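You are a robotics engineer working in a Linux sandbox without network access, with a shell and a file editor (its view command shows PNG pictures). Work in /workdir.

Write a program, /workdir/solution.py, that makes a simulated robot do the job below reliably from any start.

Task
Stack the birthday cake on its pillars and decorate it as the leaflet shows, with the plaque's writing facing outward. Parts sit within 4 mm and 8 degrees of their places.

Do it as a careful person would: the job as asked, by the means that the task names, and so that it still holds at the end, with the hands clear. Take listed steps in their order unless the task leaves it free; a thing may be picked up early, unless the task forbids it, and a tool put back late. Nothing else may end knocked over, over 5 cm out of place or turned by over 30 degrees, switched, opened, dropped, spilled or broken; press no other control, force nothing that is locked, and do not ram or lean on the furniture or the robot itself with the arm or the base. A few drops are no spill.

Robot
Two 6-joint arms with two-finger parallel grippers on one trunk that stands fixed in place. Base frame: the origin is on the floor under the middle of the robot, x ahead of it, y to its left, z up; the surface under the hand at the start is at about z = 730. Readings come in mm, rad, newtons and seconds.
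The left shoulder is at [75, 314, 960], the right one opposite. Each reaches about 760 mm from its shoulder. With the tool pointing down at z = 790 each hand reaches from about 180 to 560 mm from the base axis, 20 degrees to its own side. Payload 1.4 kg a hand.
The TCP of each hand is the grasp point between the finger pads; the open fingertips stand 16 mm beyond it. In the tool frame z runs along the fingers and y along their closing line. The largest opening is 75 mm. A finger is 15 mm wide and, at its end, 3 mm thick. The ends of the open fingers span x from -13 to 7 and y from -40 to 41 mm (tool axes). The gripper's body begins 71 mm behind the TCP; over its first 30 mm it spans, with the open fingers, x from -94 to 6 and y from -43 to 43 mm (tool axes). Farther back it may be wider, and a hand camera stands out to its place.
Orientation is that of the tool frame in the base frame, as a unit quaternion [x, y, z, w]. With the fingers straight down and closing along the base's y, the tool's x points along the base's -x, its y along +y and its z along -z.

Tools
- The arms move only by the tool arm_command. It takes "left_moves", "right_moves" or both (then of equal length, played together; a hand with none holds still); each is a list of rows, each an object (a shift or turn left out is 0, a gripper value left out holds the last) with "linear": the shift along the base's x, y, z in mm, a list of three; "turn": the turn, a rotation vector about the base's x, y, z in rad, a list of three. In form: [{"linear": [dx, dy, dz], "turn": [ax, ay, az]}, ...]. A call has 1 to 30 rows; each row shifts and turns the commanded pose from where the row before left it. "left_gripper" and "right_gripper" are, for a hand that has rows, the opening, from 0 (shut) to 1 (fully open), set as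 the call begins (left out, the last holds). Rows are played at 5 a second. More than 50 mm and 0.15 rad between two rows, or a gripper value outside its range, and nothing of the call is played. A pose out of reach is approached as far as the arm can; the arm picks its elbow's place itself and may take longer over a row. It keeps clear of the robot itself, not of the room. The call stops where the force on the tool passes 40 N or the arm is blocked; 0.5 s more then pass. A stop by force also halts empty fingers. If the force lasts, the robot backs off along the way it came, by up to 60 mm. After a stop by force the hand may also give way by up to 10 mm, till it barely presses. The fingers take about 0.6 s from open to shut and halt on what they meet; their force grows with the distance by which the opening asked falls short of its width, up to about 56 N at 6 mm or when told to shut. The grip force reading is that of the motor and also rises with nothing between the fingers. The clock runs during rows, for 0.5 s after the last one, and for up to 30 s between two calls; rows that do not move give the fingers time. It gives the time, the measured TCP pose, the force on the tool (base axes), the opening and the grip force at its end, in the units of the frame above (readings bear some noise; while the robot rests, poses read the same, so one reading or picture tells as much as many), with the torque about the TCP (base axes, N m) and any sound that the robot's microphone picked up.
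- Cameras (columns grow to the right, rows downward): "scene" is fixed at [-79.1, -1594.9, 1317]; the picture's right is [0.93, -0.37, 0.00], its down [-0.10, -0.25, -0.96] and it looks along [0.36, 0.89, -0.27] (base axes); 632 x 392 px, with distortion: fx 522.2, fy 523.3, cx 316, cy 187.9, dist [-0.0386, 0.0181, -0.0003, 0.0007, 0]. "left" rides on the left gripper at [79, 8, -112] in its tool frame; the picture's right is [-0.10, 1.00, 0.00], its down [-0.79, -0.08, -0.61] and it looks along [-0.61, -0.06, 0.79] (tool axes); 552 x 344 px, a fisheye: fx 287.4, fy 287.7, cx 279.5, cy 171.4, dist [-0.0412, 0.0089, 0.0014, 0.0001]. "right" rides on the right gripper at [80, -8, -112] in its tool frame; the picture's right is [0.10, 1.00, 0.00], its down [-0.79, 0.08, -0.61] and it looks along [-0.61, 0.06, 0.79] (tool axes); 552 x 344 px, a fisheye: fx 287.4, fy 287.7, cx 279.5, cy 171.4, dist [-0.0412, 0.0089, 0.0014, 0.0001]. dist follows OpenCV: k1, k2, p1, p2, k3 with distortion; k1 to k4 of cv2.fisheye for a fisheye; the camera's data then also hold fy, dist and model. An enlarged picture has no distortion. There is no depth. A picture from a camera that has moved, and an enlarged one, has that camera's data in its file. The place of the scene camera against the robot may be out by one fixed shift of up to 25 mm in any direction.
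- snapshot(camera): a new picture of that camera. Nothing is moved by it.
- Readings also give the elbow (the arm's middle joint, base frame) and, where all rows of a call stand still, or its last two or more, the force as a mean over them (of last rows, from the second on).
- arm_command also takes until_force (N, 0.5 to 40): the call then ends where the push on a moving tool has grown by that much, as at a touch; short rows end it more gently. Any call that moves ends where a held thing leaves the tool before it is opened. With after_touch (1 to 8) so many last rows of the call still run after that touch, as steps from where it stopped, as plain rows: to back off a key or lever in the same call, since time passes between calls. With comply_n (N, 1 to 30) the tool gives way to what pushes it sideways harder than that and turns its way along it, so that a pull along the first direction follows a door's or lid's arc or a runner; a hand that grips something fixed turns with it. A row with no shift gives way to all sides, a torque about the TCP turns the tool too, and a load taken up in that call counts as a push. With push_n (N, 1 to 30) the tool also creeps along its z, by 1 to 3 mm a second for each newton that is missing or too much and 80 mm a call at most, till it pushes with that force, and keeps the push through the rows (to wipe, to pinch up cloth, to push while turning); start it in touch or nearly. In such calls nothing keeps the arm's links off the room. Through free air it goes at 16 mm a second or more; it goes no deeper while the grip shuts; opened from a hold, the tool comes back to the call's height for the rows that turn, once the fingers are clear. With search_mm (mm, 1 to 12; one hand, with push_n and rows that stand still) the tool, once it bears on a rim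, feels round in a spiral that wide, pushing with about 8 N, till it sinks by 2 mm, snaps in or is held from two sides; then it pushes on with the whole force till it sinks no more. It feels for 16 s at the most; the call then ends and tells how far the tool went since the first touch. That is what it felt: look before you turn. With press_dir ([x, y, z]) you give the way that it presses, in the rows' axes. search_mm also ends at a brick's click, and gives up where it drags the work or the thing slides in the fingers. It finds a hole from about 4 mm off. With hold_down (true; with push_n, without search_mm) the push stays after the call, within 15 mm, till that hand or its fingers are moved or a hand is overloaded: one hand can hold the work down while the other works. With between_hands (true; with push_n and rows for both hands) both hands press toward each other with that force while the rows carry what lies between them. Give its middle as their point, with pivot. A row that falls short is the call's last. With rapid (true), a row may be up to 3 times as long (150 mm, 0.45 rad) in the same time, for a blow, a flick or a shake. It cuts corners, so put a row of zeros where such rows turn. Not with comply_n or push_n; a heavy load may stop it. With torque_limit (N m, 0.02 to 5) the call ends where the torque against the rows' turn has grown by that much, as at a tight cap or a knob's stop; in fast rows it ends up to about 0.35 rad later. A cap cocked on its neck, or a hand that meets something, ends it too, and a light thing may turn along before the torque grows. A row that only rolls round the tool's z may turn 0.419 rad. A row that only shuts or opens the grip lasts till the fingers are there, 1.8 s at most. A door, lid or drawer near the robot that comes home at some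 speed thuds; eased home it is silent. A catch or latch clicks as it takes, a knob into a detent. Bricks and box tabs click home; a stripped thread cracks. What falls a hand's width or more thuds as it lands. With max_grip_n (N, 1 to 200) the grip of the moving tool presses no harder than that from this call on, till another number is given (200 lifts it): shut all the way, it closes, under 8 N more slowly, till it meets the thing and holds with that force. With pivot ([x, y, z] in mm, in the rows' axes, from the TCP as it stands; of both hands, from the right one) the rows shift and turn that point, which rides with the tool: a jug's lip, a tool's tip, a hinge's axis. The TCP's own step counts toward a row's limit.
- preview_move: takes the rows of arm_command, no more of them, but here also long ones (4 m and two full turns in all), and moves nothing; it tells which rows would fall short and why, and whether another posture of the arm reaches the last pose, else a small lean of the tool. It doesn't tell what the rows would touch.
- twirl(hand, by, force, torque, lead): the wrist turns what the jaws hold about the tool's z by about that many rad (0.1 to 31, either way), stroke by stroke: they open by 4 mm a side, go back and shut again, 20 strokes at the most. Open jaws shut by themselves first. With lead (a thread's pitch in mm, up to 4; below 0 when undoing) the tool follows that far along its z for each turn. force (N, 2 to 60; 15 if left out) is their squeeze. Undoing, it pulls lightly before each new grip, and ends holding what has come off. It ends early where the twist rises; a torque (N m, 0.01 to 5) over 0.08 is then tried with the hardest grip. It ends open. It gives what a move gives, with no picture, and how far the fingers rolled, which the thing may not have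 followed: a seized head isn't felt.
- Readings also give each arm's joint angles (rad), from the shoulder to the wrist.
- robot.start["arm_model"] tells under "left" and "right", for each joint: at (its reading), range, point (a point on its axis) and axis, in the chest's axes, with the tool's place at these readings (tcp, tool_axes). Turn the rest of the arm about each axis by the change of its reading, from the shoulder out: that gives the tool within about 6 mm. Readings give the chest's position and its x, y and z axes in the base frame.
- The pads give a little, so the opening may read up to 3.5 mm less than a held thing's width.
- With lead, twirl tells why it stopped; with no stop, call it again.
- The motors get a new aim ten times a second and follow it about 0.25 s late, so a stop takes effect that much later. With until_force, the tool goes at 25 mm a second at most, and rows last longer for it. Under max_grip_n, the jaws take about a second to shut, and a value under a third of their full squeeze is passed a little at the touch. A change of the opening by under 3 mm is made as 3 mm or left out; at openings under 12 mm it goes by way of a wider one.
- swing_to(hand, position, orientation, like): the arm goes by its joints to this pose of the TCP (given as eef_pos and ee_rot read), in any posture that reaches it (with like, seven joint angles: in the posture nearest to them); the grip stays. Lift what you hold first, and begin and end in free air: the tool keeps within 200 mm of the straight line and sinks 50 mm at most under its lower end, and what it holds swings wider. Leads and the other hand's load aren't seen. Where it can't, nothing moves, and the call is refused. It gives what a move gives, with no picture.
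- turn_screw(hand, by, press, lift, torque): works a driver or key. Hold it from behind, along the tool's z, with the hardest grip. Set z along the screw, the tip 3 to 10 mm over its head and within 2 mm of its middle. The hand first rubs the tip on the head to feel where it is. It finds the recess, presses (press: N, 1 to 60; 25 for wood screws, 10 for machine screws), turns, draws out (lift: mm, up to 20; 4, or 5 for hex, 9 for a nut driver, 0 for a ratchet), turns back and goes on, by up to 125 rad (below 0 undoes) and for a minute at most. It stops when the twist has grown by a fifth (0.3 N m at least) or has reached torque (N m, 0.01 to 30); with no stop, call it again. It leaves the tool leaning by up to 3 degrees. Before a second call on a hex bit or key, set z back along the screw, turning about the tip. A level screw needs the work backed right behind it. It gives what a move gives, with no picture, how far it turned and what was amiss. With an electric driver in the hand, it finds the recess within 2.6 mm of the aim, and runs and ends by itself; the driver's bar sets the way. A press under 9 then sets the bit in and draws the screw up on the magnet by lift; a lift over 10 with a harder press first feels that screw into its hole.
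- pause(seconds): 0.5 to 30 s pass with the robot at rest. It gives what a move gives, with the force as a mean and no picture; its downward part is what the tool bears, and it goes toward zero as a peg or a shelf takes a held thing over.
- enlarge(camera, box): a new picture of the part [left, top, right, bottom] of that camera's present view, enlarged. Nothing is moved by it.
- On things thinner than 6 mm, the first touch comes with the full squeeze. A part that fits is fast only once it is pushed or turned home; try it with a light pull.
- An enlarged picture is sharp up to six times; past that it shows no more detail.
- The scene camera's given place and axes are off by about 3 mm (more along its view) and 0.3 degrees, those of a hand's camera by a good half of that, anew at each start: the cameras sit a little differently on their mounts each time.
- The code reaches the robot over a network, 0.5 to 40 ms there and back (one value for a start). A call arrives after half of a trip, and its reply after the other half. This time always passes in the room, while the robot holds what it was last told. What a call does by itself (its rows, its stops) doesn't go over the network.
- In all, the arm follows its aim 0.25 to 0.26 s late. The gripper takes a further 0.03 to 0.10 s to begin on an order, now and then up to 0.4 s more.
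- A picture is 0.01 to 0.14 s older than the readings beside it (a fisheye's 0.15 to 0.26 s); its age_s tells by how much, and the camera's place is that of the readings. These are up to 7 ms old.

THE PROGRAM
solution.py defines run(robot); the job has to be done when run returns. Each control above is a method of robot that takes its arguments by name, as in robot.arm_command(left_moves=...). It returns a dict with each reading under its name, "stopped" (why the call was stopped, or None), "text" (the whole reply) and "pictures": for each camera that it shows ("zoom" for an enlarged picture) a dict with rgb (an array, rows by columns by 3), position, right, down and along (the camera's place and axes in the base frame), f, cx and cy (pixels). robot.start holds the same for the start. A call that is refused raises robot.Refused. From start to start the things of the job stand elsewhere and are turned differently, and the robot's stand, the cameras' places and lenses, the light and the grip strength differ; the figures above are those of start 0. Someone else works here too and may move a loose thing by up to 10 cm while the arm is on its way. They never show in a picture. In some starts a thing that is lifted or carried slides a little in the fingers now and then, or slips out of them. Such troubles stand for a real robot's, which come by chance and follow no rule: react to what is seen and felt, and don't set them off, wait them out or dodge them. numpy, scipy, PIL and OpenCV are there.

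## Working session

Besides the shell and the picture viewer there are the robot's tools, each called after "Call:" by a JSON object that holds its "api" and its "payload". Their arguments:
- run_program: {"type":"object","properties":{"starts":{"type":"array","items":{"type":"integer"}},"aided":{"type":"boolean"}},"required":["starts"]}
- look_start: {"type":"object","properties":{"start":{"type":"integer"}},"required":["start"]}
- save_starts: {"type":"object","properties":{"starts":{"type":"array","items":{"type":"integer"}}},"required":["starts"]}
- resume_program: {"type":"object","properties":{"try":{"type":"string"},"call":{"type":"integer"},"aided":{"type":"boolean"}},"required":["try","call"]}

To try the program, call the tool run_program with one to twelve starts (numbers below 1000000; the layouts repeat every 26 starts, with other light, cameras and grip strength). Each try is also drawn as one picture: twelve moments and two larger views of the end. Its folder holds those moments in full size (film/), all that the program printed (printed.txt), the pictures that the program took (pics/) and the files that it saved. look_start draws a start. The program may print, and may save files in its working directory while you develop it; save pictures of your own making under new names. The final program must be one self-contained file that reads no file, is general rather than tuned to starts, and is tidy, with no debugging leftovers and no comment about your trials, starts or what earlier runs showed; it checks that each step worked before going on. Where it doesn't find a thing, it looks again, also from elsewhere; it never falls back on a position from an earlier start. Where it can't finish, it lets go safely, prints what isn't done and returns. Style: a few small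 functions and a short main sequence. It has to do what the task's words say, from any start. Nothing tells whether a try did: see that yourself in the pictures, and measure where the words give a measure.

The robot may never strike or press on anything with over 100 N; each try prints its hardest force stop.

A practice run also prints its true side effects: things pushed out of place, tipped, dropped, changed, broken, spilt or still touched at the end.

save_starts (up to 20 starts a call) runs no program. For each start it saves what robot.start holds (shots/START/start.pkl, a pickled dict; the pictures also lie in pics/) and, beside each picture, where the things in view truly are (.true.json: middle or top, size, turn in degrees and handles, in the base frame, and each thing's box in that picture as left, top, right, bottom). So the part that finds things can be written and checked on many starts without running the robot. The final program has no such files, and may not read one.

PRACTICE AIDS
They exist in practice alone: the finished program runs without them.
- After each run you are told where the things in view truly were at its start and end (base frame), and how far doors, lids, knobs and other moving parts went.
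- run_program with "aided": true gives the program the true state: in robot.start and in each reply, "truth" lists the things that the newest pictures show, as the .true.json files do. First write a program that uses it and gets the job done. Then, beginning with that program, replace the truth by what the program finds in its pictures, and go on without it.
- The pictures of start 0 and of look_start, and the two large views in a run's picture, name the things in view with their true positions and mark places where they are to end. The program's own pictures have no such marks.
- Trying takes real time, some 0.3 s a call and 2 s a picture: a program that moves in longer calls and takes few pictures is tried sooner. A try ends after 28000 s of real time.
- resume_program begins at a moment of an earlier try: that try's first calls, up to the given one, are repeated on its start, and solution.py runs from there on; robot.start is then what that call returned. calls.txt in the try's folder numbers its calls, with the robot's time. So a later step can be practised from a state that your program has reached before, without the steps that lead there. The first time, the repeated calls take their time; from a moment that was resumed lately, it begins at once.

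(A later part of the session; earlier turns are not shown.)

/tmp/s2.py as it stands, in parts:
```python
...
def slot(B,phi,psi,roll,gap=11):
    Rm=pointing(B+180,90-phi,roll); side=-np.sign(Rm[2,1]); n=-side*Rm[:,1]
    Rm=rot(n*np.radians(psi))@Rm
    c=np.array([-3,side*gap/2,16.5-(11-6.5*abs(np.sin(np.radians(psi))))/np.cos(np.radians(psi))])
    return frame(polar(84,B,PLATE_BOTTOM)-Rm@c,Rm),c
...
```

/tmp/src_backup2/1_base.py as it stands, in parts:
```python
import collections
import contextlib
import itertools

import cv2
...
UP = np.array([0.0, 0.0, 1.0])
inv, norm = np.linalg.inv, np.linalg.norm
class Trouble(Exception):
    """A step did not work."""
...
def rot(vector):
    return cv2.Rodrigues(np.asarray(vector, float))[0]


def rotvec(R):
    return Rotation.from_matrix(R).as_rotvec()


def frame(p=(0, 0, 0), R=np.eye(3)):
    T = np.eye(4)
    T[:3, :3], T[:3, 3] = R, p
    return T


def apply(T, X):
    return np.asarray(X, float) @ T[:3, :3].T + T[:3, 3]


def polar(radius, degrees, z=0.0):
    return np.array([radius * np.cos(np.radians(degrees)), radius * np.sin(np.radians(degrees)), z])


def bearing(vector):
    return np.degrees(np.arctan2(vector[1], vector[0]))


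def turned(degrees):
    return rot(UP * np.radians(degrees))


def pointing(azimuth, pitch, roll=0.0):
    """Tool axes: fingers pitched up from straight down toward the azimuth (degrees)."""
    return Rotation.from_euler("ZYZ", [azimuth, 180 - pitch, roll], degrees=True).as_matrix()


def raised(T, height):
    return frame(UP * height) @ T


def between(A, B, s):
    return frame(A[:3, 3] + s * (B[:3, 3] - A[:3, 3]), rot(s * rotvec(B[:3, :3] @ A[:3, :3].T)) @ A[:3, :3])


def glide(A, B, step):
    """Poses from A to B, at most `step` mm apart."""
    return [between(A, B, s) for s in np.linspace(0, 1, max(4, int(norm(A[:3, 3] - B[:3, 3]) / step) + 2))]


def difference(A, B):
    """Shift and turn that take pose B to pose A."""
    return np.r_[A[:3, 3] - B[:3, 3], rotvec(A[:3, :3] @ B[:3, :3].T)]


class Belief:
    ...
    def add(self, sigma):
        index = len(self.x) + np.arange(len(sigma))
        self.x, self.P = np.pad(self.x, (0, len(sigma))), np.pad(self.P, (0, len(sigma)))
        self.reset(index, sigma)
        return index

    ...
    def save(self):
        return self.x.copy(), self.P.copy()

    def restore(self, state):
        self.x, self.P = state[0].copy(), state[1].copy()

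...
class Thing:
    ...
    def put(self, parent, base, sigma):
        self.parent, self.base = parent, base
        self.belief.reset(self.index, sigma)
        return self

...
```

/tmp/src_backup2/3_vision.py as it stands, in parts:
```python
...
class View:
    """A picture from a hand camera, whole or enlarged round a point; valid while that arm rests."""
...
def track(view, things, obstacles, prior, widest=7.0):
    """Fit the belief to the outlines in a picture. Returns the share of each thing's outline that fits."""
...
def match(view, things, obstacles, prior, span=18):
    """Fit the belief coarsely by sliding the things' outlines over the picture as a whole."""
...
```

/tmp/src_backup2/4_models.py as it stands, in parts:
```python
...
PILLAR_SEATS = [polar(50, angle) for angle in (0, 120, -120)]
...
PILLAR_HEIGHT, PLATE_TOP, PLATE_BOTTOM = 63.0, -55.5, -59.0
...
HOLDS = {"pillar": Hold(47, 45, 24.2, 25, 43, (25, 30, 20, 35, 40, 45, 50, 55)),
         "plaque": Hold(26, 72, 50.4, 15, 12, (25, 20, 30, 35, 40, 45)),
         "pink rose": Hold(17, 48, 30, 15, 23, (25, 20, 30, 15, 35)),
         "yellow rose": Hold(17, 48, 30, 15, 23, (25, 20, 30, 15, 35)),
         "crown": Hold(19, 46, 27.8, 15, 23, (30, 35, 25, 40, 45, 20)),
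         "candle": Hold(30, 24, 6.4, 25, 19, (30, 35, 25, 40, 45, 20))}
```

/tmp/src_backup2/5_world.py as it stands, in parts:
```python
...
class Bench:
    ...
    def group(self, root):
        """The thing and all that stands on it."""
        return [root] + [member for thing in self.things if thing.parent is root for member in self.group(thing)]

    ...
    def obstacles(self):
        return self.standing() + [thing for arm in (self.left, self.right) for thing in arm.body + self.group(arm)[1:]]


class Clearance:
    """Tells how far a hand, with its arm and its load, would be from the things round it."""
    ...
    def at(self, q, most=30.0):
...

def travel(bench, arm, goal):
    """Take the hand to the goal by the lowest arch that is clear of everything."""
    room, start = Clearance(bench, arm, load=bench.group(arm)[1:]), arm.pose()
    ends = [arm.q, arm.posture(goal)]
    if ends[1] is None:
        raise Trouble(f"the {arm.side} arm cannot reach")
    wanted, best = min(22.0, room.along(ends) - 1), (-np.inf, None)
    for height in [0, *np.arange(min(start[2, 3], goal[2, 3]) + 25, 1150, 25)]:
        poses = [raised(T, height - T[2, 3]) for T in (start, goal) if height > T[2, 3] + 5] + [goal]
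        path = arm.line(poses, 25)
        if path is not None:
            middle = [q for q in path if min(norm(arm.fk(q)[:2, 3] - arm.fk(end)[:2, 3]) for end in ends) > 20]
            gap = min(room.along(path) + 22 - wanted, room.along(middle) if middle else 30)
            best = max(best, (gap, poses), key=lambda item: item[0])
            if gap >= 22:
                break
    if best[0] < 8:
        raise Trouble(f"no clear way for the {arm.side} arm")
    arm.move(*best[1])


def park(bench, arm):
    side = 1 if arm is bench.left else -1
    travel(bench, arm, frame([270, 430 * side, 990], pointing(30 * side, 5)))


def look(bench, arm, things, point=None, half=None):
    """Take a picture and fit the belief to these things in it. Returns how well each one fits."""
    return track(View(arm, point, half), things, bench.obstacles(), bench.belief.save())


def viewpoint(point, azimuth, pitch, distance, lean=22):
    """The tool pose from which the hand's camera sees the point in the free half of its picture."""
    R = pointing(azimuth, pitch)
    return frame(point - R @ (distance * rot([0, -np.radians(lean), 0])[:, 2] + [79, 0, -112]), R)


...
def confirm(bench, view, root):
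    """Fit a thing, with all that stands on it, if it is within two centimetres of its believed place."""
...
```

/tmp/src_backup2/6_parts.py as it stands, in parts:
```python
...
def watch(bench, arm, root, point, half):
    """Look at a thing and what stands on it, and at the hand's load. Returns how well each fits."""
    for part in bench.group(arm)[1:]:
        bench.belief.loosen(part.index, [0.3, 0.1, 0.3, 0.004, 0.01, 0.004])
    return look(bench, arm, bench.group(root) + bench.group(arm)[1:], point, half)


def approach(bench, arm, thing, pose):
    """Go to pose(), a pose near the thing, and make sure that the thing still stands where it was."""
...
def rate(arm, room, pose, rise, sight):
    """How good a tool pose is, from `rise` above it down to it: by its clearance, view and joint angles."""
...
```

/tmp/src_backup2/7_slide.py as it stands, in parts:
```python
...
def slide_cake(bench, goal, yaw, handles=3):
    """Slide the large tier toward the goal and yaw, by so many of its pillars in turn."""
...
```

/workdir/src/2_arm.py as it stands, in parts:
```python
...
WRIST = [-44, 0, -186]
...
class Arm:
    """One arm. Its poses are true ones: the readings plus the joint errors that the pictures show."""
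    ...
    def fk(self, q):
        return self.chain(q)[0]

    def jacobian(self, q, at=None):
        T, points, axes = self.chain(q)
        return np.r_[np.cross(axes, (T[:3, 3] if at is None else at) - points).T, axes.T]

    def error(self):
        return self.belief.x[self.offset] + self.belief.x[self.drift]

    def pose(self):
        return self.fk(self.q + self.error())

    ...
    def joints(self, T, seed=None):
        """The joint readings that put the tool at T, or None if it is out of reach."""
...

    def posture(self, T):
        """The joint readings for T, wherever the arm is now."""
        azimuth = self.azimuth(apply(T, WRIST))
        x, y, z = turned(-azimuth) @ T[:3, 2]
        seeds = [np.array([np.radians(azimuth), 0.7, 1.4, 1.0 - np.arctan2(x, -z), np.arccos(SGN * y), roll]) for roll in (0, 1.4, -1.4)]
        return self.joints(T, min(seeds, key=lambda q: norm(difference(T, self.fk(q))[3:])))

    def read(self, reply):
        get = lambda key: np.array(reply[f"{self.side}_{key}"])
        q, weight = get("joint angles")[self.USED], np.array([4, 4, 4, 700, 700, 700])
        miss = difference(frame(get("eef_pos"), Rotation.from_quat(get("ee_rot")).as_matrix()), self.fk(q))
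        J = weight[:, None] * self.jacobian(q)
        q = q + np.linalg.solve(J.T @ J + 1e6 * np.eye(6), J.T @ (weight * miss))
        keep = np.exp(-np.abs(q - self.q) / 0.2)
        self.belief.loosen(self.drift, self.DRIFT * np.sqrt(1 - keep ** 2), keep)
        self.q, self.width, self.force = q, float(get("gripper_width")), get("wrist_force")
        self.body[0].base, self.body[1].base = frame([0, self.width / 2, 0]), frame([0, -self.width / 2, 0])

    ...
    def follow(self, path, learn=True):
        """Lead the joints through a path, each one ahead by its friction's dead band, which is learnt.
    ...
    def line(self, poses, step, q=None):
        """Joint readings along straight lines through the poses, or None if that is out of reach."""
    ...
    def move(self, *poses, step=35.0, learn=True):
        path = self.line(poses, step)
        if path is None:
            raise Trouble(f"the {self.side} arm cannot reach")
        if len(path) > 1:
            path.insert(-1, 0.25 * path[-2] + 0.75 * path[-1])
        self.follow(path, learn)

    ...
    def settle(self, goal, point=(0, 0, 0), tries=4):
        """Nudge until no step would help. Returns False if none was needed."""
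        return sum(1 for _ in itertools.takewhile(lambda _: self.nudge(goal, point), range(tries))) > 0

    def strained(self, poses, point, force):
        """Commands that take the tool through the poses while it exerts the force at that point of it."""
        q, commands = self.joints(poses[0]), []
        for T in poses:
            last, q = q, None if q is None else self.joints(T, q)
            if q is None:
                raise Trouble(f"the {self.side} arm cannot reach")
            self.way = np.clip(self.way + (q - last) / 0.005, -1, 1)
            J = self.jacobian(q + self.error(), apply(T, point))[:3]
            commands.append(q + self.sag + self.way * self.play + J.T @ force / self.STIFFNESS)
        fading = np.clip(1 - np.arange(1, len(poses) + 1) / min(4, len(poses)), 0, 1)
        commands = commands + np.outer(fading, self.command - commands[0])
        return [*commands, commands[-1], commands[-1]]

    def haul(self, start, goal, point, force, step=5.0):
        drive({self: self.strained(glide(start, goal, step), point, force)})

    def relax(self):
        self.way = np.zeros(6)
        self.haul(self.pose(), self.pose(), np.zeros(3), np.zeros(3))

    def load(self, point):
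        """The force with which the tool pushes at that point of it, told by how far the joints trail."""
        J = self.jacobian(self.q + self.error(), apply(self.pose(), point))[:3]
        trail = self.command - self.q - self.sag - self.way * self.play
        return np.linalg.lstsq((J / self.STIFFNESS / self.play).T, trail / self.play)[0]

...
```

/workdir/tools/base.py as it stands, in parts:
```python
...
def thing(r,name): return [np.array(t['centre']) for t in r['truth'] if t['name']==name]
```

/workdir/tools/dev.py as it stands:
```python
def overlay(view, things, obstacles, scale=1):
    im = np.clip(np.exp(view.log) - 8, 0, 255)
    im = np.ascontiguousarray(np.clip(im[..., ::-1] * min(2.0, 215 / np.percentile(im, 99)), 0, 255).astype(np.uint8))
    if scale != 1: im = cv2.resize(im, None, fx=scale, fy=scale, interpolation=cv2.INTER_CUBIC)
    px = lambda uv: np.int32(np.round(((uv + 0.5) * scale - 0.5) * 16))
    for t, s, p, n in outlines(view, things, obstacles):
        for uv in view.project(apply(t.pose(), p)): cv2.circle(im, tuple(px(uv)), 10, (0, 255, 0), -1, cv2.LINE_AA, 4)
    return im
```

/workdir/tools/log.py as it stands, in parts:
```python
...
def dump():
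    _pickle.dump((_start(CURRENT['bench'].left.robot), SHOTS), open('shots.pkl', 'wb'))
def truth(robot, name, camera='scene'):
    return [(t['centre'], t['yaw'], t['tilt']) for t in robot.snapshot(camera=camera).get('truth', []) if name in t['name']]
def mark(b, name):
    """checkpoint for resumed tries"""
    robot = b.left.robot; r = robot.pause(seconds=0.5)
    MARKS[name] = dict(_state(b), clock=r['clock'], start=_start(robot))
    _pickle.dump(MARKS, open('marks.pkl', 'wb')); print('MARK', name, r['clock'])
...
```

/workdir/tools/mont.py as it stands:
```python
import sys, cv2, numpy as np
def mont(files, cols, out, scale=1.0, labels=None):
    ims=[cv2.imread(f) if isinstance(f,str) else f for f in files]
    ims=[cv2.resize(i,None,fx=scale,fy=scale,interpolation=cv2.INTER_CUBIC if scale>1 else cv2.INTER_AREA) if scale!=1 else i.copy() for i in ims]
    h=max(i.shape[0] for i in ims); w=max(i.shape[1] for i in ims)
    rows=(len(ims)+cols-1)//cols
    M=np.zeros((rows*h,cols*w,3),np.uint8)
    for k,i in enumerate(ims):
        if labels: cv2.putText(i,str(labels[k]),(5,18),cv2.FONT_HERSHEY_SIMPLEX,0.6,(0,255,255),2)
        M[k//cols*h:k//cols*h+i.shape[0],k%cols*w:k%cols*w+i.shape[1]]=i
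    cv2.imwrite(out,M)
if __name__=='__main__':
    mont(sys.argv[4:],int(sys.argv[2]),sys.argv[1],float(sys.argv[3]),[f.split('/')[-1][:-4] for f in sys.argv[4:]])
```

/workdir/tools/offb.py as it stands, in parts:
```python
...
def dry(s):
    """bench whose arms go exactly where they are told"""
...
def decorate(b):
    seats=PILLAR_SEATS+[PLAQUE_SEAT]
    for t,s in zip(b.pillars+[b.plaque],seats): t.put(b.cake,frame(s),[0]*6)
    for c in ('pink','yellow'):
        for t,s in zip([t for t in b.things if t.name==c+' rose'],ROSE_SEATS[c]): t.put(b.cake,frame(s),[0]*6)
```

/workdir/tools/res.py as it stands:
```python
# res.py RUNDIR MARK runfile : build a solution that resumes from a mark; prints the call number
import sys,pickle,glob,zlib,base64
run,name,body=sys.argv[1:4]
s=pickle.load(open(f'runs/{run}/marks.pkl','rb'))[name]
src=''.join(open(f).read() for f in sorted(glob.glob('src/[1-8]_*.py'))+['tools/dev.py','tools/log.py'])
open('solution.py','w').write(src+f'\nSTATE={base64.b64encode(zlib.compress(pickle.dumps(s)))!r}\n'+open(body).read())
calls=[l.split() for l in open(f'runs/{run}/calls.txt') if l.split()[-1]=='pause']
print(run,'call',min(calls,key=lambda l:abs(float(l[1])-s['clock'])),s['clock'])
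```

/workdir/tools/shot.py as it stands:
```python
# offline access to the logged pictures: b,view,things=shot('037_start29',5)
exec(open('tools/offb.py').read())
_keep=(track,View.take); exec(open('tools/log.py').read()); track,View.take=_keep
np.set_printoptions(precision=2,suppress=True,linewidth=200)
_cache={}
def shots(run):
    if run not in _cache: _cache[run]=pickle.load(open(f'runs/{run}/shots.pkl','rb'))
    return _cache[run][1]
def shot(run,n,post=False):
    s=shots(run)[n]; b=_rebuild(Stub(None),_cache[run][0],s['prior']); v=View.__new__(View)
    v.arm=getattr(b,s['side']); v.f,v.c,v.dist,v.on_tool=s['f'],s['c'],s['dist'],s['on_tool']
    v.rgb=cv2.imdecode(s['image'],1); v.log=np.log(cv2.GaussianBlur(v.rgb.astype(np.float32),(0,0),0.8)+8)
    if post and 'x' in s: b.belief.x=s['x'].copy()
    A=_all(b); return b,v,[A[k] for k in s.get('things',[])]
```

```bash
cd /workdir; python3 - <<'EOF'
s=open('src/2_arm.py').read()
a=s.index('    def posture(self, T):'); b=s.index('    def read(self, reply):')
s=s[:a]+'''    def posture(self, T):
        """The joint readings for T, wherever the arm is now."""
        azimuth = self.azimuth(apply(T, WRIST))
        x, y, z = turned(-azimuth) @ T[:3, 2]
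        seeds = [np.array([np.radians(azimuth) * self.axes[0, 2], 0.7, 1.4, 0.9 - np.arctan2(x, -z), np.arccos(side), roll])
                 for side in (y, -y) for roll in (0, 1.4, -1.4)]
        return self.joints(T, min(seeds, key=lambda q: norm(difference(T, self.fk(q))[3:])))

'''+s[b:]
open('src/2_arm.py','w').write(s)

s=open('src/5_world.py').read()
a=s.index('def travel(bench, arm, goal):'); b=s.index('def park(bench, arm):')
s=s[:a]+'''def travel(bench, arm, goal):
    """Take the hand to the goal by the shortest clear way that leads over one stop near each end."""
    room, ends = Clearance(bench, arm, load=bench.group(arm)[1:]), [arm.q, arm.posture(goal)]
    if ends[1] is None:
        raise Trouble(f"the {arm.side} arm cannot reach")
    poses, gaps = [arm.pose(), goal], [room.at(q) for q in ends]

    def clear(path):
        for q in path[::2] + path[1::2]:
            T = arm.fk(q + arm.error())
            needed = min(margin, *(gap - 2 + 0.4 * norm((T - end)[:2, 3]) for gap, end in zip(gaps, poses)))
            if room.at(q, needed) < needed:
                return False
        return True

    @functools.cache
    def leg(end, stop):
        """From an end straight up, and then aside to the stop."""
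        rise, (x, y, z) = raised(poses[end], min(stop[2], 30)), stop
        path = arm.line([rise, frame([x, y, z]) @ poses[end]], 25, ends[end]) if any(stop) else []
        return [ends[end]] + path if path is not None and clear(path) else None

    shifts = [polar(radius, angle, z) for z in (0, 30, 60, 100, 150) for radius, angle in [(0, 0), *((80, a) for a in range(0, 360, 60))]]
    length = lambda pair: norm(pair[0]) + norm(pair[1]) + norm(poses[0][:3, 3] + pair[0] - goal[:3, 3] - pair[1])
    routes = sorted(itertools.product(map(tuple, shifts), repeat=2), key=length)
    for margin in (22, 14, 7):
        leg.cache_clear()
        for first, last in itertools.islice(((a, b) for a, b in routes if leg(0, a) and leg(1, b)), 150):
            out, back = leg(0, first), leg(1, last)
            middle = list(np.linspace(out[-1], back[-1], int(np.abs(out[-1] - back[-1]).max() / 0.07) + 2))
            if clear(middle[1:-1]):
                return arm.follow(eased(out + middle[1:-1] + back[::-1]))
    raise Trouble(f"no clear way for the {arm.side} arm")


'''+s[b:]
open('src/5_world.py','w').write(s)

s=open('src/1_base.py').read()
s=s.replace('import contextlib\n','import contextlib\nimport functools\n')
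s=s.replace('''def difference(A, B):''','''def eased(path):
    """The path with a last short step, which makes for a gentle stop."""
    return path if len(path) < 2 else [*path[:-1], 0.25 * path[-2] + 0.75 * path[-1], path[-1]]


def difference(A, B):''')
open('src/1_base.py','w').write(s)

s=open('src/2_arm.py').read()
s=s.replace('''        if len(path) > 1:
            path.insert(-1, 0.25 * path[-2] + 0.75 * path[-1])
        self.follow(path, learn)''','''        self.follow(eased(path), learn)''')
s=s.replace('''    def relax(self):''','''    def shake(self):
        """Stir the joints that steer the tool sideways within their dead bands, so that they give way to it."""
        stir = 0.8 * self.play * [[1, 0, 0, 1, 1, 0], [-1, 0, 0, 1, -1, 0]]
        middle, self.way = self.command - self.way * np.abs(stir[0]) / 0.8, self.way * (stir[0] == 0)
        drive({self: [middle + sign * way for way in stir for sign in (1, 1, -1, -1)] + [middle] * 2})

    def relax(self):''')
open('src/2_arm.py','w').write(s)
EOF
sed -i 's/^    rise, (x, y, z)/XX/' src/5_world.py
python3 - <<'EOF'
s=open('/workdir/src/5_world.py').read()
s=s.replace('''        rise, (x, y, z) = raised(poses[end], min(stop[2], 30)), stop
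        path = arm.line([rise, frame([x, y, z]) @ poses[end]], 25, ends[end]) if any(stop) else []
''','''        corners = [raised(poses[end], 30)] * (stop[2] > 30) + [frame(stop) @ poses[end]]
        path = arm.line(corners, 25, ends[end]) if any(stop) else []
''').replace("out + middle[1:-1] + back[::-1]","out[1:] + middle[1:-1] + back[::-1]")
open('/workdir/src/5_world.py','w').write(s)
EOF
cat > /tmp/p3.py <<'EOF'
exec(open('tools/shot.py').read())
def drive(p,**k):
    for a,c in p.items(): print(len(c),np.array([a.fk(q)[:3,3] for q in c[::3]]).round(0).tolist())
for run in ('039_start33','039_start43'):
    b,v,things=shot(run,19,True); arm=b.right
    part=min((p for p in b.pillars if p.parent is b.block),key=lambda p:norm(p.pose()[:3,3]-arm.pose()[:3,3]))
    part.put(arm,inv(arm.pose())@part.pose(),[0]*6); arm.width=22
    arm.q=arm.command=arm.joints(raised(arm.pose(),68))
    pitch=np.degrees(np.arccos(-arm.pose()[2,2]))
    goal=frame(apply(b.cake.pose(),PILLAR_SEATS[1])+UP*(47+43+25),pointing(39.9 if '33' in run else 35.9,pitch))
    t=time.time(); travel(b,arm,goal); print(time.time()-t)
EOF
python3 /tmp/p3.py
```

```text
Traceback (most recent call last):
  File "/tmp/p3.py", line 11, in <module>
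    t=time.time(); travel(b,arm,goal); print(time.time()-t)
                   ~~~~~~^^^^^^^^^^^^
  File "<string>", line 838, in travel
  File "<string>", line 838, in <genexpr>
  File "<string>", line 829, in leg
TypeError: can't multiply sequence by non-int of type 'numpy.bool'
```

```bash
cd /workdir; sed -i 's/\[raised(poses\[end\], 30)\] \* (stop\[2\] > 30)/[raised(poses[end], 30)] * int(stop[2] > 30)/' src/5_world.py; python3 /tmp/p3.py
```

```text
30 [[408.0, -399.0, 913.0], [406.0, -398.0, 933.0], [436.0, -342.0, 952.0], [460.0, -301.0, 961.0], [494.0, -234.0, 961.0], [514.0, -158.0, 956.0], [518.0, -77.0, 946.0], [517.0, -21.0, 938.0], [491.0, 11.0, 936.0], [470.0, 46.0, 936.0]]
0.5698890686035156
30 [[525.0, -464.0, 916.0], [516.0, -460.0, 939.0], [484.0, -408.0, 958.0], [500.0, -365.0, 960.0], [536.0, -286.0, 964.0], [555.0, -198.0, 965.0], [554.0, -105.0, 963.0], [544.0, -45.0, 973.0], [514.0, 7.0, 954.0], [503.0, 24.0, 919.0]]
0.5919771194458008
```

```bash
cd /workdir; cat > /tmp/t.py <<'EOF'
exec(open('/tmp/s2.py').read().split("if __name__")[0])
for a,B,psi,roll in ((L,104,-15,-90),(R,-76,-22,90)):
    G,c=slot(B,30,psi,roll,12); print(a.side,'tool axes x,y,z',G[:3,:3].T.round(2).tolist(),'c',c,'cam',apply(G,[80,0,-112]))
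    A=np.array([-polar(1,B),np.cross(UP,-polar(1,B)),UP])
    for p in ([515,-138,844],[515,-138,965],[310,-65,970],[310,-65,942]):
        q=a.posture(frame(p)@G); J=A@a.jacobian(q,apply(a.fk(q),c))[:3]
        C=(J/a.STIFFNESS)@J.T
        print(p,q,'\n  C mm/N',C.round(1).tolist(),'\n  mm per play',(J*a.play).round(1).tolist())
EOF
python3 /tmp/t.py
```

```text
left tool axes x,y,z [[-0.99, -0.02, 0.13], [-0.12, 0.49, -0.87], [-0.05, -0.87, -0.48]] c [-3.    6.    6.85] cam [-96.09 181.16  14.34]
[515, -138, 844] [0.4  1.21 1.1  0.27 0.6  0.79] 
  C mm/N [[2.7, -0.4, 1.9], [-0.4, 6.0, 0.7], [1.9, 0.7, 6.5]] 
  mm per play [[2.5, -2.6, -2.8, -1.5, -0.2, 0.3], [-3.4, -3.5, -3.6, -2.0, 1.6, -0.1], [0.0, -13.0, -4.6, -0.9, -1.9, 0.5]]
[515, -138, 965] [0.4  0.99 1.03 0.57 0.6  0.79] 
  C mm/N [[2.4, -0.8, 1.3], [-0.8, 5.5, -0.1], [1.3, -0.1, 6.7]] 
  mm per play [[2.5, -0.8, -2.0, -1.5, -0.2, 0.3], [-3.4, -1.1, -2.7, -2.0, 1.6, -0.1], [0.0, -13.0, -5.1, -0.9, -1.9, 0.5]]
[310, -65, 970] [0.45 0.21 2.3  0.02 0.63 0.86] 
  C mm/N [[1.7, 0.9, 1.4], [0.9, 4.7, 0.0], [1.4, 0.0, 4.2]] 
  mm per play [[1.2, -0.8, -3.3, -1.6, -0.1, 0.3], [-2.5, -0.9, -4.0, -1.9, 1.7, -0.1], [0.0, -7.7, -4.3, -1.1, -1.8, 0.5]]
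[310, -65, 942] [ 0.45  0.29  2.34 -0.1   0.63  0.86] 
  C mm/N [[1.8, 1.0, 1.5], [1.0, 4.9, 0.1], [1.5, 0.1, 4.0]] 
  mm per play [[1.2, -1.2, -3.6, -1.6, -0.1, 0.3], [-2.5, -1.5, -4.3, -1.9, 1.7, -0.1], [0.0, -7.7, -4.0, -1.1, -1.8, 0.5]]
right tool axes x,y,z [[-0.98, 0.09, -0.19], [-0.12, 0.49, 0.87], [0.17, 0.87, -0.46]] c [-3.   -6.    7.26] cam [ -81.77 -174.81  -14.06]
[515, -138, 844] [-0.15  1.14  1.15  0.76  0.48 -0.11] 
  C mm/N [[4.3, 1.1, 0.9], [1.1, 3.6, -1.5], [0.9, -1.5, 5.3]] 
  mm per play [[3.6, 1.7, 1.8, 1.1, -1.2, 0.3], [-0.3, 4.0, 4.5, 2.6, 0.3, 0.1], [0.0, -11.0, -3.4, 0.4, -2.1, 0.5]]
[515, -138, 965] [-0.15  0.95  1.02  1.08  0.48 -0.11] 
  C mm/N [[4.2, 0.8, 1.2], [0.8, 2.9, -0.7], [1.2, -0.7, 5.4]] 
  mm per play [[3.6, 0.5, 1.3, 1.1, -1.2, 0.3], [-0.3, 1.2, 3.3, 2.6, 0.3, 0.1], [0.0, -11.0, -3.8, 0.4, -2.1, 0.5]]
[310, -65, 970] [0.01 0.11 2.33 0.34 0.52 0.2 ] 
  C mm/N [[2.3, 1.5, 1.1], [1.5, 3.9, -0.8], [1.1, -0.8, 3.6]] 
  mm per play [[2.2, 0.3, 1.2, 0.7, -1.3, 0.3], [0.6, 1.2, 5.1, 2.7, -0.5, 0.1], [0.0, -6.3, -3.8, -0.3, -2.0, 0.5]]
[310, -65, 942] [0.01 0.19 2.37 0.21 0.52 0.2 ] 
  C mm/N [[2.3, 1.6, 1.1], [1.6, 4.1, -0.8], [1.1, -0.8, 3.5]] 
  mm per play [[2.2, 0.5, 1.3, 0.7, -1.3, 0.3], [0.6, 1.9, 5.6, 2.7, -0.5, 0.1], [0.0, -6.3, -3.4, -0.3, -2.0, 0.5]]
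```

```bash
cd /workdir; python3 - <<'EOF'
s=open('src/2_arm.py').read()
a=s.index('    def strained(self'); b=s.index('    def haul(self')
s=s[:a]+'''    def strained(self, poses, point, force):
        """Commands that take the tool through the poses while it exerts the force at that point of it."""
        path, commands = [self.q], []
        for T in poses:
            path.append(self.joints(T, path[-1]))
            if path[-1] is None:
                raise Trouble(f"the {self.side} arm cannot reach")
        self.way, path = np.clip((path[4] - path[1]) / 0.002, -1, 1), path[1:2] * 2 + path[1:] + path[-1:] * 2
        for last, q in zip(path[:1] + path, path):
            self.way = np.clip(self.way + (q - last) / 0.005 * (len(commands) > 5), -1, 1)
            J = self.jacobian(q + self.error(), apply(self.fk(q + self.error()), point))[:3]
            commands.append(q + self.sag + self.way * self.play + J.T @ force / self.STIFFNESS)
        return commands + np.outer(np.clip(1 - np.arange(1, len(path) + 1) / 4, 0, 1), self.command - commands[0])

'''+s[b:]
s=s.replace('''        self.way = np.zeros(6)
        self.haul(self.pose(), self.pose(), np.zeros(3), np.zeros(3))''','''        self.haul(self.pose(), self.pose(), np.zeros(3), np.zeros(3))''')
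open('src/2_arm.py','w').write(s)
EOF
cat > src/8_tier.py <<'EOF'


# ---------------------------------------------------------------- the small tier

def shove(bench, thing, goal, force):
    """Draw the stand to the goal, with the open fingers cupped round the top edge of it or of the tier on it."""
    arm, stand, point = bench.right, bench.stand, np.array([5, 0, 1.0])
    way = lambda: (np.r_[goal, 0] - thing.pose()[:3, 3]) * [1, 1, 0]

    def pose(gap, pitch):
        away = bearing(-way())
        return frame(thing.pose()[:3, 3] + polar(50.5 + gap, away, -3), pointing(away, pitch)) @ frame(-point)

    arm.grip(70)
    room = Clearance(bench, arm, but=[thing, stand])
    pitch = max(range(15, 50, 5), key=lambda p: min(rate(arm, room, T, 30, T[:3, 3]) for T in
                                                    (pose(10, p), frame(way()) @ pose(0, p))) - p / 10)
    approach(bench, arm, thing, lambda: raised(pose(10, pitch), 30))
    arm.move(pose(8, pitch), step=8)
    watch(bench, arm, stand, thing.pose()[:3, 3], 90)
    for _ in range(8):
        if norm(way()) < 12:
            break
        start, ahead = pose(0, pitch), way() / norm(way())
        poses = glide(arm.pose(), start, 2) + glide(start, frame(ahead * min(norm(way()), 60)) @ start, 5)
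        drive({arm: arm.strained(poses, point, force * (ahead - UP * np.tan(np.radians(pitch))))})
        moved = (apply(arm.pose(), point) - apply(start, point)) * [1, 1, 0]
        stand.put(None, frame(moved) @ stand.pose(), [4, 4, 0.3, 0, 0, 0.06])
        seen = confirm(bench, View(arm, thing.pose()[:3, 3], 90), stand)
        print('   shove', pitch, moved, arm.load(point), seen, stand.pose()[:2, 3], round(bearing(stand.pose()[:3, 0])))  # dev
    arm.relax()
    arm.move(frame(-10 * arm.pose()[:3, 0] * [1, 1, 0] + 5 * UP) @ arm.pose(), raised(arm.pose(), 45), step=8)


class Slot:
    """A hand turned on its side. The plate's rim lies on its lower finger, and the upper one keeps it there.

    The fingers never shut on the plate, as they would crush it.
    """

    GAP, SLOPE, SQUEEZE = 13.0, 30, 2.5

    def __init__(self, arm, angle, roll, swing):
        R = pointing(angle + 180, 90 - self.SLOPE, roll)
        lower = -np.sign(R[2, 1])
        self.arm, self.outward, self.weight = arm, polar(1, angle), 3.0
        self.point = np.array([-3, lower * self.GAP / 2, 8])
        self.on_tier = frame(polar(84, angle, PLATE_BOTTOM), rot(-lower * R[:, 1] * np.radians(swing)) @ R) @ frame(-self.point)

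    def pose(self, tier, out):
        return frame(tier.pose()[:3, 3] + out * self.outward) @ self.on_tier

    def contact(self):
        return apply(self.arm.pose(), self.point)

    def enter(self, bench):
        arm, tier = self.arm, bench.tier
        arm.grip(24)
        approach(bench, arm, tier, lambda: self.pose(tier, 45))
        for out in (22, 10, 2):
            arm.move(self.pose(tier, out), step=5)
            fits = watch(bench, arm, bench.stand, self.contact() - 30 * self.outward, 70)
            print('   slot', arm.side, out, difference(arm.pose(), self.pose(tier, out))[:3], round(fits.get(tier, 0), 2), end='')  # dev
            arm.settle(self.pose(tier, out), self.point)
            print(' ->', difference(arm.pose(), self.pose(tier, out))[:3])  # dev
        arm.grip(self.GAP)

    def plan(self, contact, turn, steps, share):
        """Commands that bring the rim's place to that point, with the hand turned by so many degrees."""
        goal = frame(contact, turned(turn) @ self.on_tier[:3, :3]) @ frame(-self.point)
        poses = [between(self.arm.pose(), goal, s) for s in np.linspace(0, 1, steps)]
        return self.arm.strained(poses, self.point, share[0] * self.weight * UP - share[1] * self.SQUEEZE * turned(turn) @ self.outward)


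def bear(bench, slots, goal, step=6.0, share=(1, 1), learn=True):
    """Carry the small tier on both hands to the goal, then look where it is."""
    tier = bench.tier
    before = np.array([slot.contact() for slot in slots])
    level = frame(tier.pose()[:3, 3], turned(bearing(tier.pose()[:3, 0])))
    aims = apply(goal @ inv(level), before - np.outer(before[:, 2] - before[:, 2].mean(), UP) + 0)
    aims[:, 2] += np.array([1, -1]) * (before[0, 2] - before[1, 2] - 168 * (tier.pose()[:3, :3] @ turned(-bearing(tier.pose()[:3, 0])) @ slots[0].outward)[2]) / 2
    turn = bearing(aims[0] - aims[1]) - bearing(slots[0].outward)
    steps = max(4, int(norm(aims - before, axis=1).max() / step) + 2)
    drive({slot.arm: slot.plan(aim, turn, steps, share) for slot, aim in zip(slots, aims)})
    after = np.array([slot.contact() for slot in slots])
    for slot, aim, reached in zip(slots, aims, after):
        slot.weight = np.clip(slot.weight + learn * 0.12 * (aim - reached)[2], 1.5, 4.5)
    old, new = (ends[0] - ends[1] for ends in (before, after))
    motion = frame(after.mean(0), rot(np.cross(old, new) / norm(old) / norm(new))) @ frame(-before.mean(0))
    tier.put(None, motion @ tier.pose(), [4, 4, 4, 0.03, 0.03, 0.005])
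    print('  bear', (after - aims).round(1).tolist(), 'gap', round(norm(new), 1), 'load', [slot.arm.load(slot.point).round(1).tolist() for slot in slots])  # dev
EOF
cat > /tmp/run5.py <<'EOF'
def run(robot):
  try:
    bench=restore(robot); L,R=bench.left,bench.right; cake=bench.cake
    park(bench,L)
    slide_cake(bench,[310,-65],bearing(bench.tier.pose()[:3,0]))
    print(truth(robot,'tier','right'))
    shove(bench,bench.tier,cake.pose()[:2,3]+[205,-73],3.5)
    print(truth(robot,'tier','right'), cake.pose()[:3,3])
    mark(bench,'arranged')
    slots=[Slot(L,104,-90,-15),Slot(R,-76,90,-22)]
    for s in slots[::-1]: s.enter(bench)
    print(truth(robot,'tier','right'), bench.tier.pose()[:3,3])
    mark(bench,'entered')
  finally: dump()
EOF
cat > /tmp/dry2.py <<'EOF'
exec(open('tools/offb.py').read())
import sys
b=dry(int(sys.argv[1])); decorate(b); b.cake.put(None,frame([370,-45,820]),[0]*6); b.found.add(b.block)
g=Arm.grip
def grip(s,w,f=200):
    g(s,w,f)
    if w==0: s.width=HOLDS[CUR[0]].width
Arm.grip=grip
CUR=['pillar']; _g=grasp
def grasp(b,a,p,*k): CUR[0]=p.name; _g(b,a,p,*k)
SHOTS=[]; restore=lambda r:b; dump=lambda:0; mark=lambda *a:0; truth=lambda *a:''
exec(open(sys.argv[2]).read()); t=time.time(); run(b.left.robot); print(time.time()-t, b.left.robot.time+b.right.robot.time)
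EOF
python3 /tmp/dry2.py 3 /tmp/run5.py 2>&1 | cut -c1-200 | tail -30
```

```text
  choose pillar [ 7.1 20.  35.3 53.1]
  grasp err [0.09 0.06 0.37] width 24.2
   drag [-60. -20.   0.] [-60.   -20.03  -0.  ] [ 2.04  0.48 -2.94] [310. -60.  -6.] True [310.25 -59.97] -6
  left 1.0 [0. 0. 0.] [0. 0. 0.]

   shove 30 [-17.5   57.38   0.  ] [ 3.67 -0.72 -2.52] True [ 546.5  -235.62] -4
   shove 30 [-17.49  57.39   0.  ] [ 3.18 -0.34 -2.39] True [ 529.   -178.23] -4
   shove 30 [-13.77  45.25   0.  ] [ 0.95 -1.01 -0.47] True [ 515.23 -132.98] -4
 [310.25 -59.97 820.  ]
   slot right 22 [-0.  0.  0.] 1.0 -> [-0.  0.  0.]
   slot right 10 [-0.  0.  0.] 1.0 -> [-0.  0.  0.]
   slot right 2 [-0.04 -0.    0.02] 1.0 -> [-0.04 -0.    0.02]
   slot left 22 [-0.04 -0.01  0.01] 1.0 -> [-0.04 -0.01  0.01]
   slot left 10 [-0.03 -0.01  0.01] 1.0 -> [-0.03 -0.01  0.01]
   slot left 2 [-0.03 -0.01  0.01] 1.0 -> [-0.03 -0.01  0.01]
 [ 515.23 -132.98  844.  ]
9.801233768463135 85.10000000000001
```

```bash
cd /workdir; python3 - <<'EOF'
s=open('src/8_tier.py').read()
a=s.index('    level = frame(tier'); b=s.index('    turn = bearing(aims')
s=s[:a]+'    aims = apply(goal @ inv(tier.pose()), before)\n'+s[b:]
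open('src/8_tier.py','w').write(s)
EOF
python3 tools/res.py 039_start29 pink /tmp/run5.py; head -3 runs/039_start29/calls.txt
```

```text
039_start29 call ['321', '604.6', 's', 'pause'] 604.6
1 0.8 s swing_to
2 1.5 s swing_to
3 5.8 s arm_command
```

Call:
{"api": "resume_program", "payload": {"try": "039_start29", "call": 321, "aided": true}}

```text
start 29: the program ran to its end; ended at 788 s after 93 calls; force stops 0; side effects: cake high is still touched; picture: runs/040_start29/film.png
truly, at the start (base frame, mm): large cake tier middle [610.0, -39.0, 775.0], turned -87.0 degrees; small cake tier middle [564.0, -293.0, 807.0], turned -94.0 degrees; pink sugar rose middle [510.0, 382.0, 760.0], turned -91.0 degrees; yellow sugar rose middle [509.0, 330.0, 760.0], turned -91.0 degrees; pink sugar rose middle [507.0, 278.0, 760.0], turned -91.0 degrees; yellow sugar rose middle [506.0, 226.0, 760.0], turned -91.0 degrees; yellow sugar rose middle [505.0, 174.0, 760.0], turned -91.0 degrees; pink sugar rose middle [561.0, 380.0, 760.0], turned -91.0 degrees; yellow sugar rose middle [559.0, 328.0, 760.0], turned -91.0 degrees; pink sugar rose middle [558.0, 276.0, 760.0], turned -91.0 degrees; gold crown middle [557.0, 224.0, 765.0], turned -91.0 degrees; blue candle middle [556.0, 172.0, 782.0], turned -91.0 degrees; blue candle middle [612.0, 379.0, 782.0], turned -91.0 degrees; blue candle middle [610.0, 327.0, 782.0], turned -91.0 degrees; blue candle middle [609.0, 275.0, 782.0], turned -91.0 degrees; blue candle middle [608.0, 223.0, 782.0], turned -91.0 degrees
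truly, at the end (base frame, mm): large cake tier middle [311.0, -68.0, 775.0], turned -92.0 degrees; small cake tier middle [521.0, -156.0, 807.0], turned -98.0 degrees; pink sugar rose middle [361.0, 11.0, 818.0], turned -144.0 degrees; yellow sugar rose middle [509.0, 330.0, 760.0], turned -91.0 degrees; pink sugar rose middle [357.0, -150.0, 818.0], turned -128.0 degrees; yellow sugar rose middle [506.0, 226.0, 760.0], turned -91.0 degrees; yellow sugar rose middle [505.0, 174.0, 760.0], turned -91.0 degrees; pink sugar rose middle [242.0, -7.0, 818.0], turned -159.0 degrees; yellow sugar rose middle [560.0, 328.0, 760.0], turned -91.0 degrees; pink sugar rose middle [239.0, -127.0, 818.0], turned -109.0 degrees; gold crown middle [557.0, 224.0, 765.0], turned -91.0 degrees; blue candle middle [556.0, 172.0, 782.0], turned -91.0 degrees; blue candle middle [612.0, 379.0, 782.0], turned -91.0 degrees; blue candle middle [610.0, 327.0, 782.0], turned -91.0 degrees; blue candle middle [609.0, 275.0, 782.0], turned -91.0 degrees; blue candle middle [608.0, 223.0, 782.0], turned -91.0 degrees
  choose pillar [ 5.9 20.  35.6 67.8]
[0][1][2]  grasp err [-0.6 -0.2 -0.2] width 22.0
[3]   drag [-60. -25.   0.] [-53.5 -29.1  -0. ] [-7.6 -2.6  0.7] [317. -69.  -4.] True [321.8 -66.5] -1
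[4]   drag [-10.   0.   0.] [-3.5  0.5  0. ] [-8.9 -0.3  0.2] [318. -66.  -1.] True [318.6 -66.1] -1
[5]   drag [-10.  -5.   0.] [-25.3 -19.2  -0. ] [-6.4 -2.5 -2.3] [294. -81.  -6.] True [297.1 -78.5] -6
[6]   drag [15. 15.  0.] [ 9.7 10.3  0. ] [ 5.5  5.2 -1.6] [307. -71.  -3.] True [298.3 -75. ] -7
[7]   drag [10. 10.  0.] [2.5 2.6 0. ] [ 6.2  6.1 -1.8] [301. -73.  -6.] True [300.6 -73.4] -6
[8]   drag [10. 10.  0.] [23.5 19.7  0. ] [4.4 4.8 1.3] [324. -58.  -1.] True [317.  -63.1] -2
[9]  left 0.41 [-0.1 -0.1 -1.3] [-0.  -0.5  0. ]
[([311.0, -68.0, 775.0], -92.0, 0), ([564.0, -293.0, 807.0], -94.0, 0)]
[10][11][12]   shove 35 [-19.   46.9   0. ] [-0.7  4.6 -4.6] True [ 561.6 -246.8] -4
[13]   shove 35 [-16.2  43.4   0. ] [-1.3  5.3 -5. ] True [ 548.9 -209.8] -5
[14]   shove 35 [-14.5  44.5   0. ] [-1.7  5.1 -4.2] True [ 537.5 -170.5] -5
[15]   shove 35 [-14.2  29.8   0. ] [-1.4  3.8 -4.8] True [ 526.2 -144.3] -6
[([311.0, -68.0, 775.0], -92.0, 0), ([521.0, -156.0, 807.0], -98.0, 0)] [316.3 -62.5 819.8]
MARK arranged 718.6
[16][17]   slot right 22 [ 0.5 -0.4 -5.5] 0.73 -> [ 0.7 -0.7  0.3]
[18]   slot right 10 [-0.1  0.1 -1.8] 0.69 -> [ 0.8 -1.2  2.6]
[19]   slot right 2 [-1.6  0.2 -2.6] 0.69 -> [-0.5 -0.2 -0.4]
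[20][21]   slot left 22 [ 2.7 -0.3  3.5] 0.79 -> [ 1.5  0.8 -0.2]
[22]   slot left 10 [-1.2  0.8  2.6] 0.82 -> [0.6 0.9 1. ]
[23]   slot left 2 [-0.5 -0.6  2. ] 0.83 -> [ 0.2 -0.2  0.2]
[([311.0, -68.0, 775.0], -92.0, 0), ([521.0, -156.0, 807.0], -98.0, 0)] [ 529.1 -144.2  843.8]
MARK entered 788.3
```

```bash
cd /workdir; python3 tools/mont.py /tmp/m.png 4 0.7 runs/040_start29/ov_0{11,14,17,18,19,21,22,23}.jpg
```

```text
(no output)
```

View /tmp/m.png

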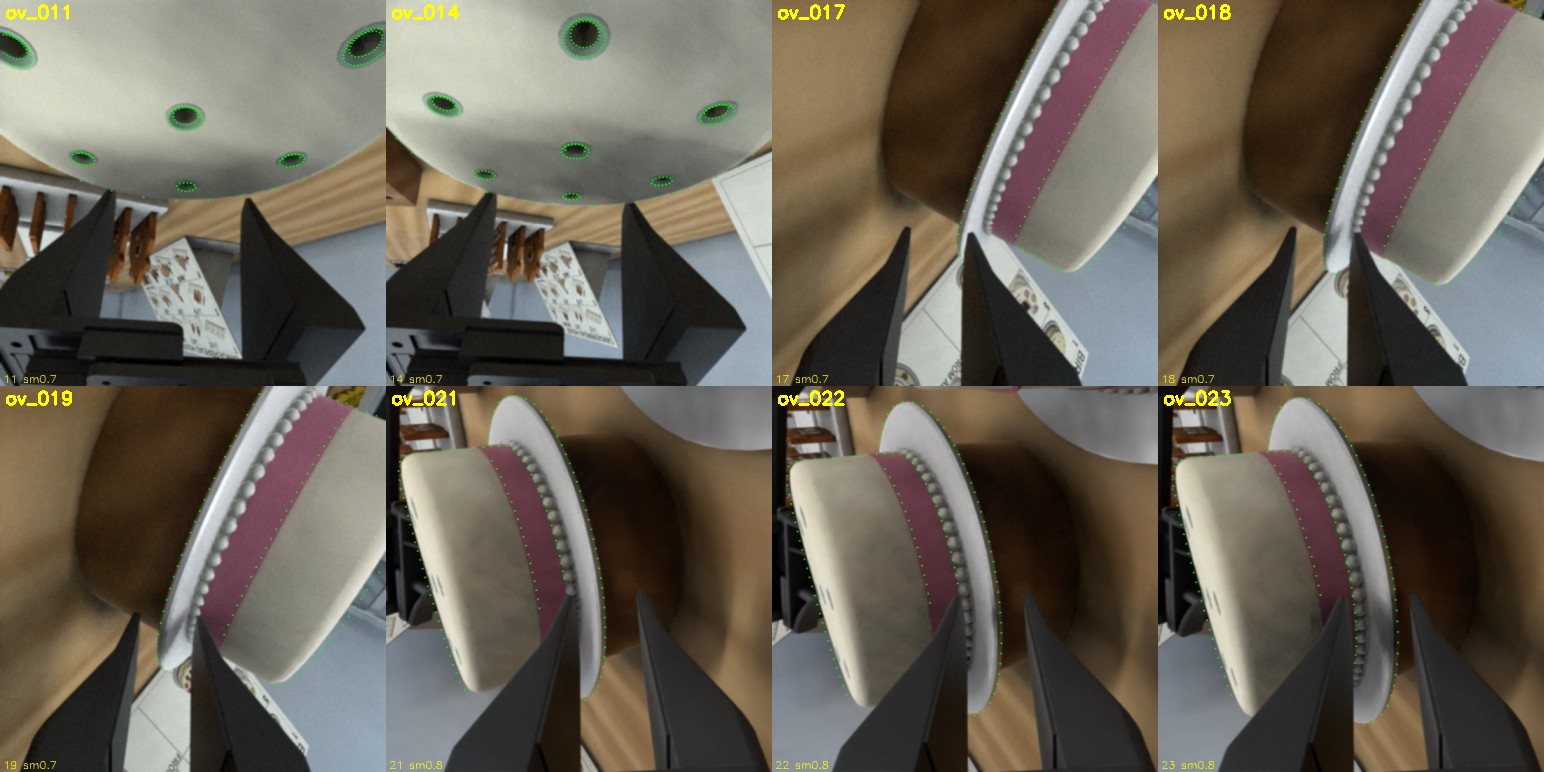

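View /workdir/runs/040_start29/film.png

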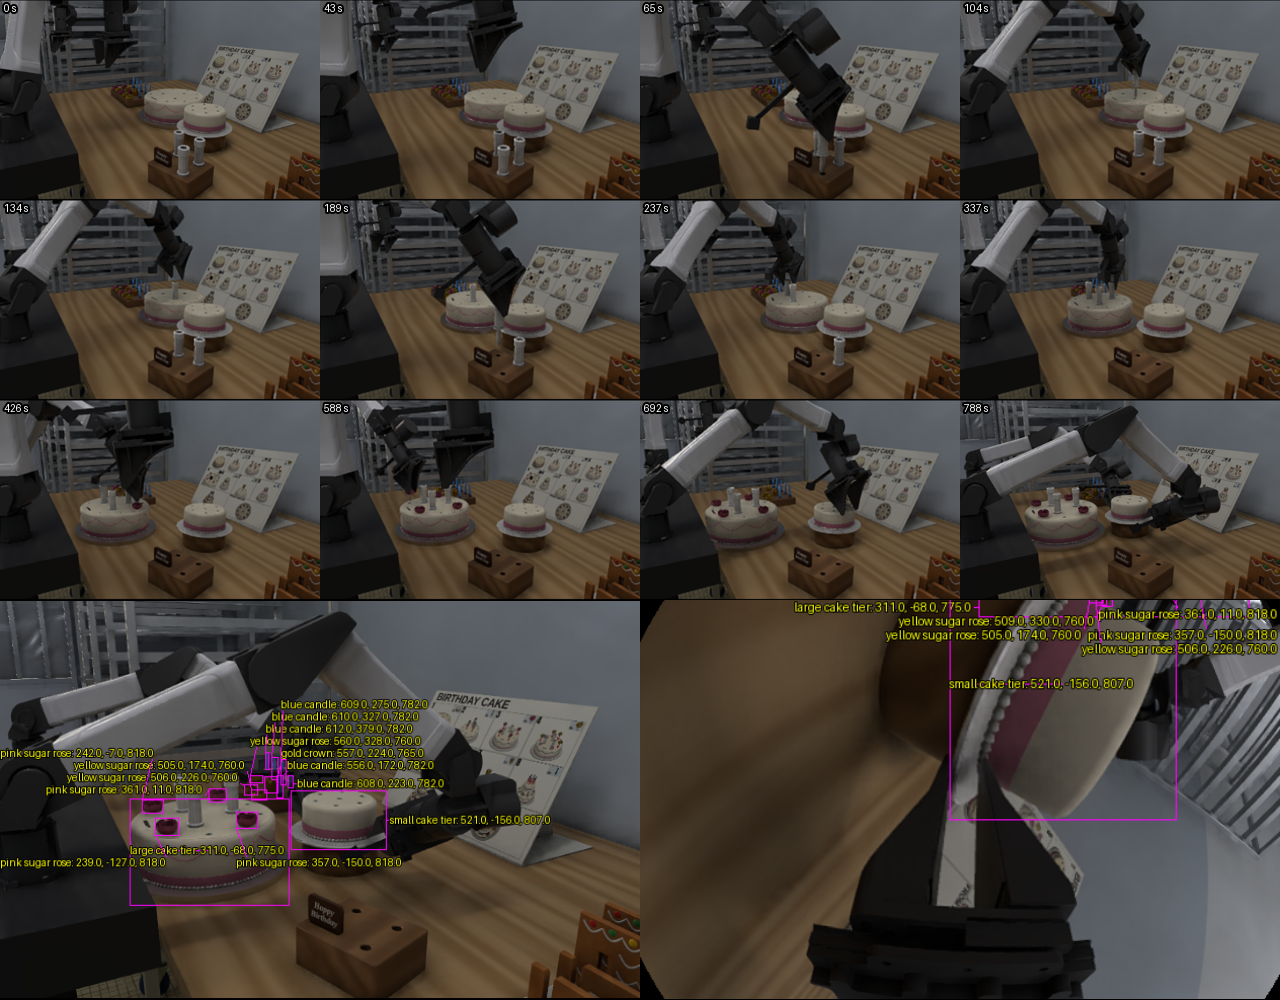

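```bash
cd /workdir; cat > /tmp/run6.py <<'EOF'
def see(bench,slots):
    tier=bench.tier
    for s in slots:
        view=View(s.arm,tier.pose()[:3,3]-50*UP,130); prior=bench.belief.save(); ob=bench.obstacles()
        match(view,[tier],ob,prior,9)
        f=track(view,[tier]+bench.group(bench.cake),ob,prior); print(round(f.get(tier,0),2),round(f.get(bench.cake,0),2),end=' ')
    T=tier.pose(); print(T[:3,3],np.degrees(rotvec(T[:3,:3])),[apply(inv(T),s.contact()).round(1).tolist() for s in slots],truth(bench.left.robot,'small','right'))
def run(robot):
  try:
    bench=restore(robot); L,R=bench.left,bench.right; cake,tier=bench.cake,bench.tier
    slots=[Slot(L,104,-90,-15),Slot(R,-76,90,-22)]
    tier.put(None,tier.pose(),[1,1,0.3,0,0,0.01]); bench.found.add(tier)
    see(bench,slots)
    T0=tier.pose()
    bear(bench,slots,T0,share=(0.3,1),learn=False); see(bench,slots)
    bear(bench,slots,raised(T0,10),step=3); see(bench,slots)
    bear(bench,slots,raised(T0,25),step=3); see(bench,slots)
    mark(bench,'lifted')
    bear(bench,slots,raised(T0,75)); see(bench,slots)
    bear(bench,slots,raised(T0,130)); see(bench,slots)
    mark(bench,'high')
  finally: dump()
EOF
python3 tools/res.py 040_start29 entered /tmp/run6.py
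```

```text
040_start29 call ['414', '788.3', 's', 'pause'] 788.3
```

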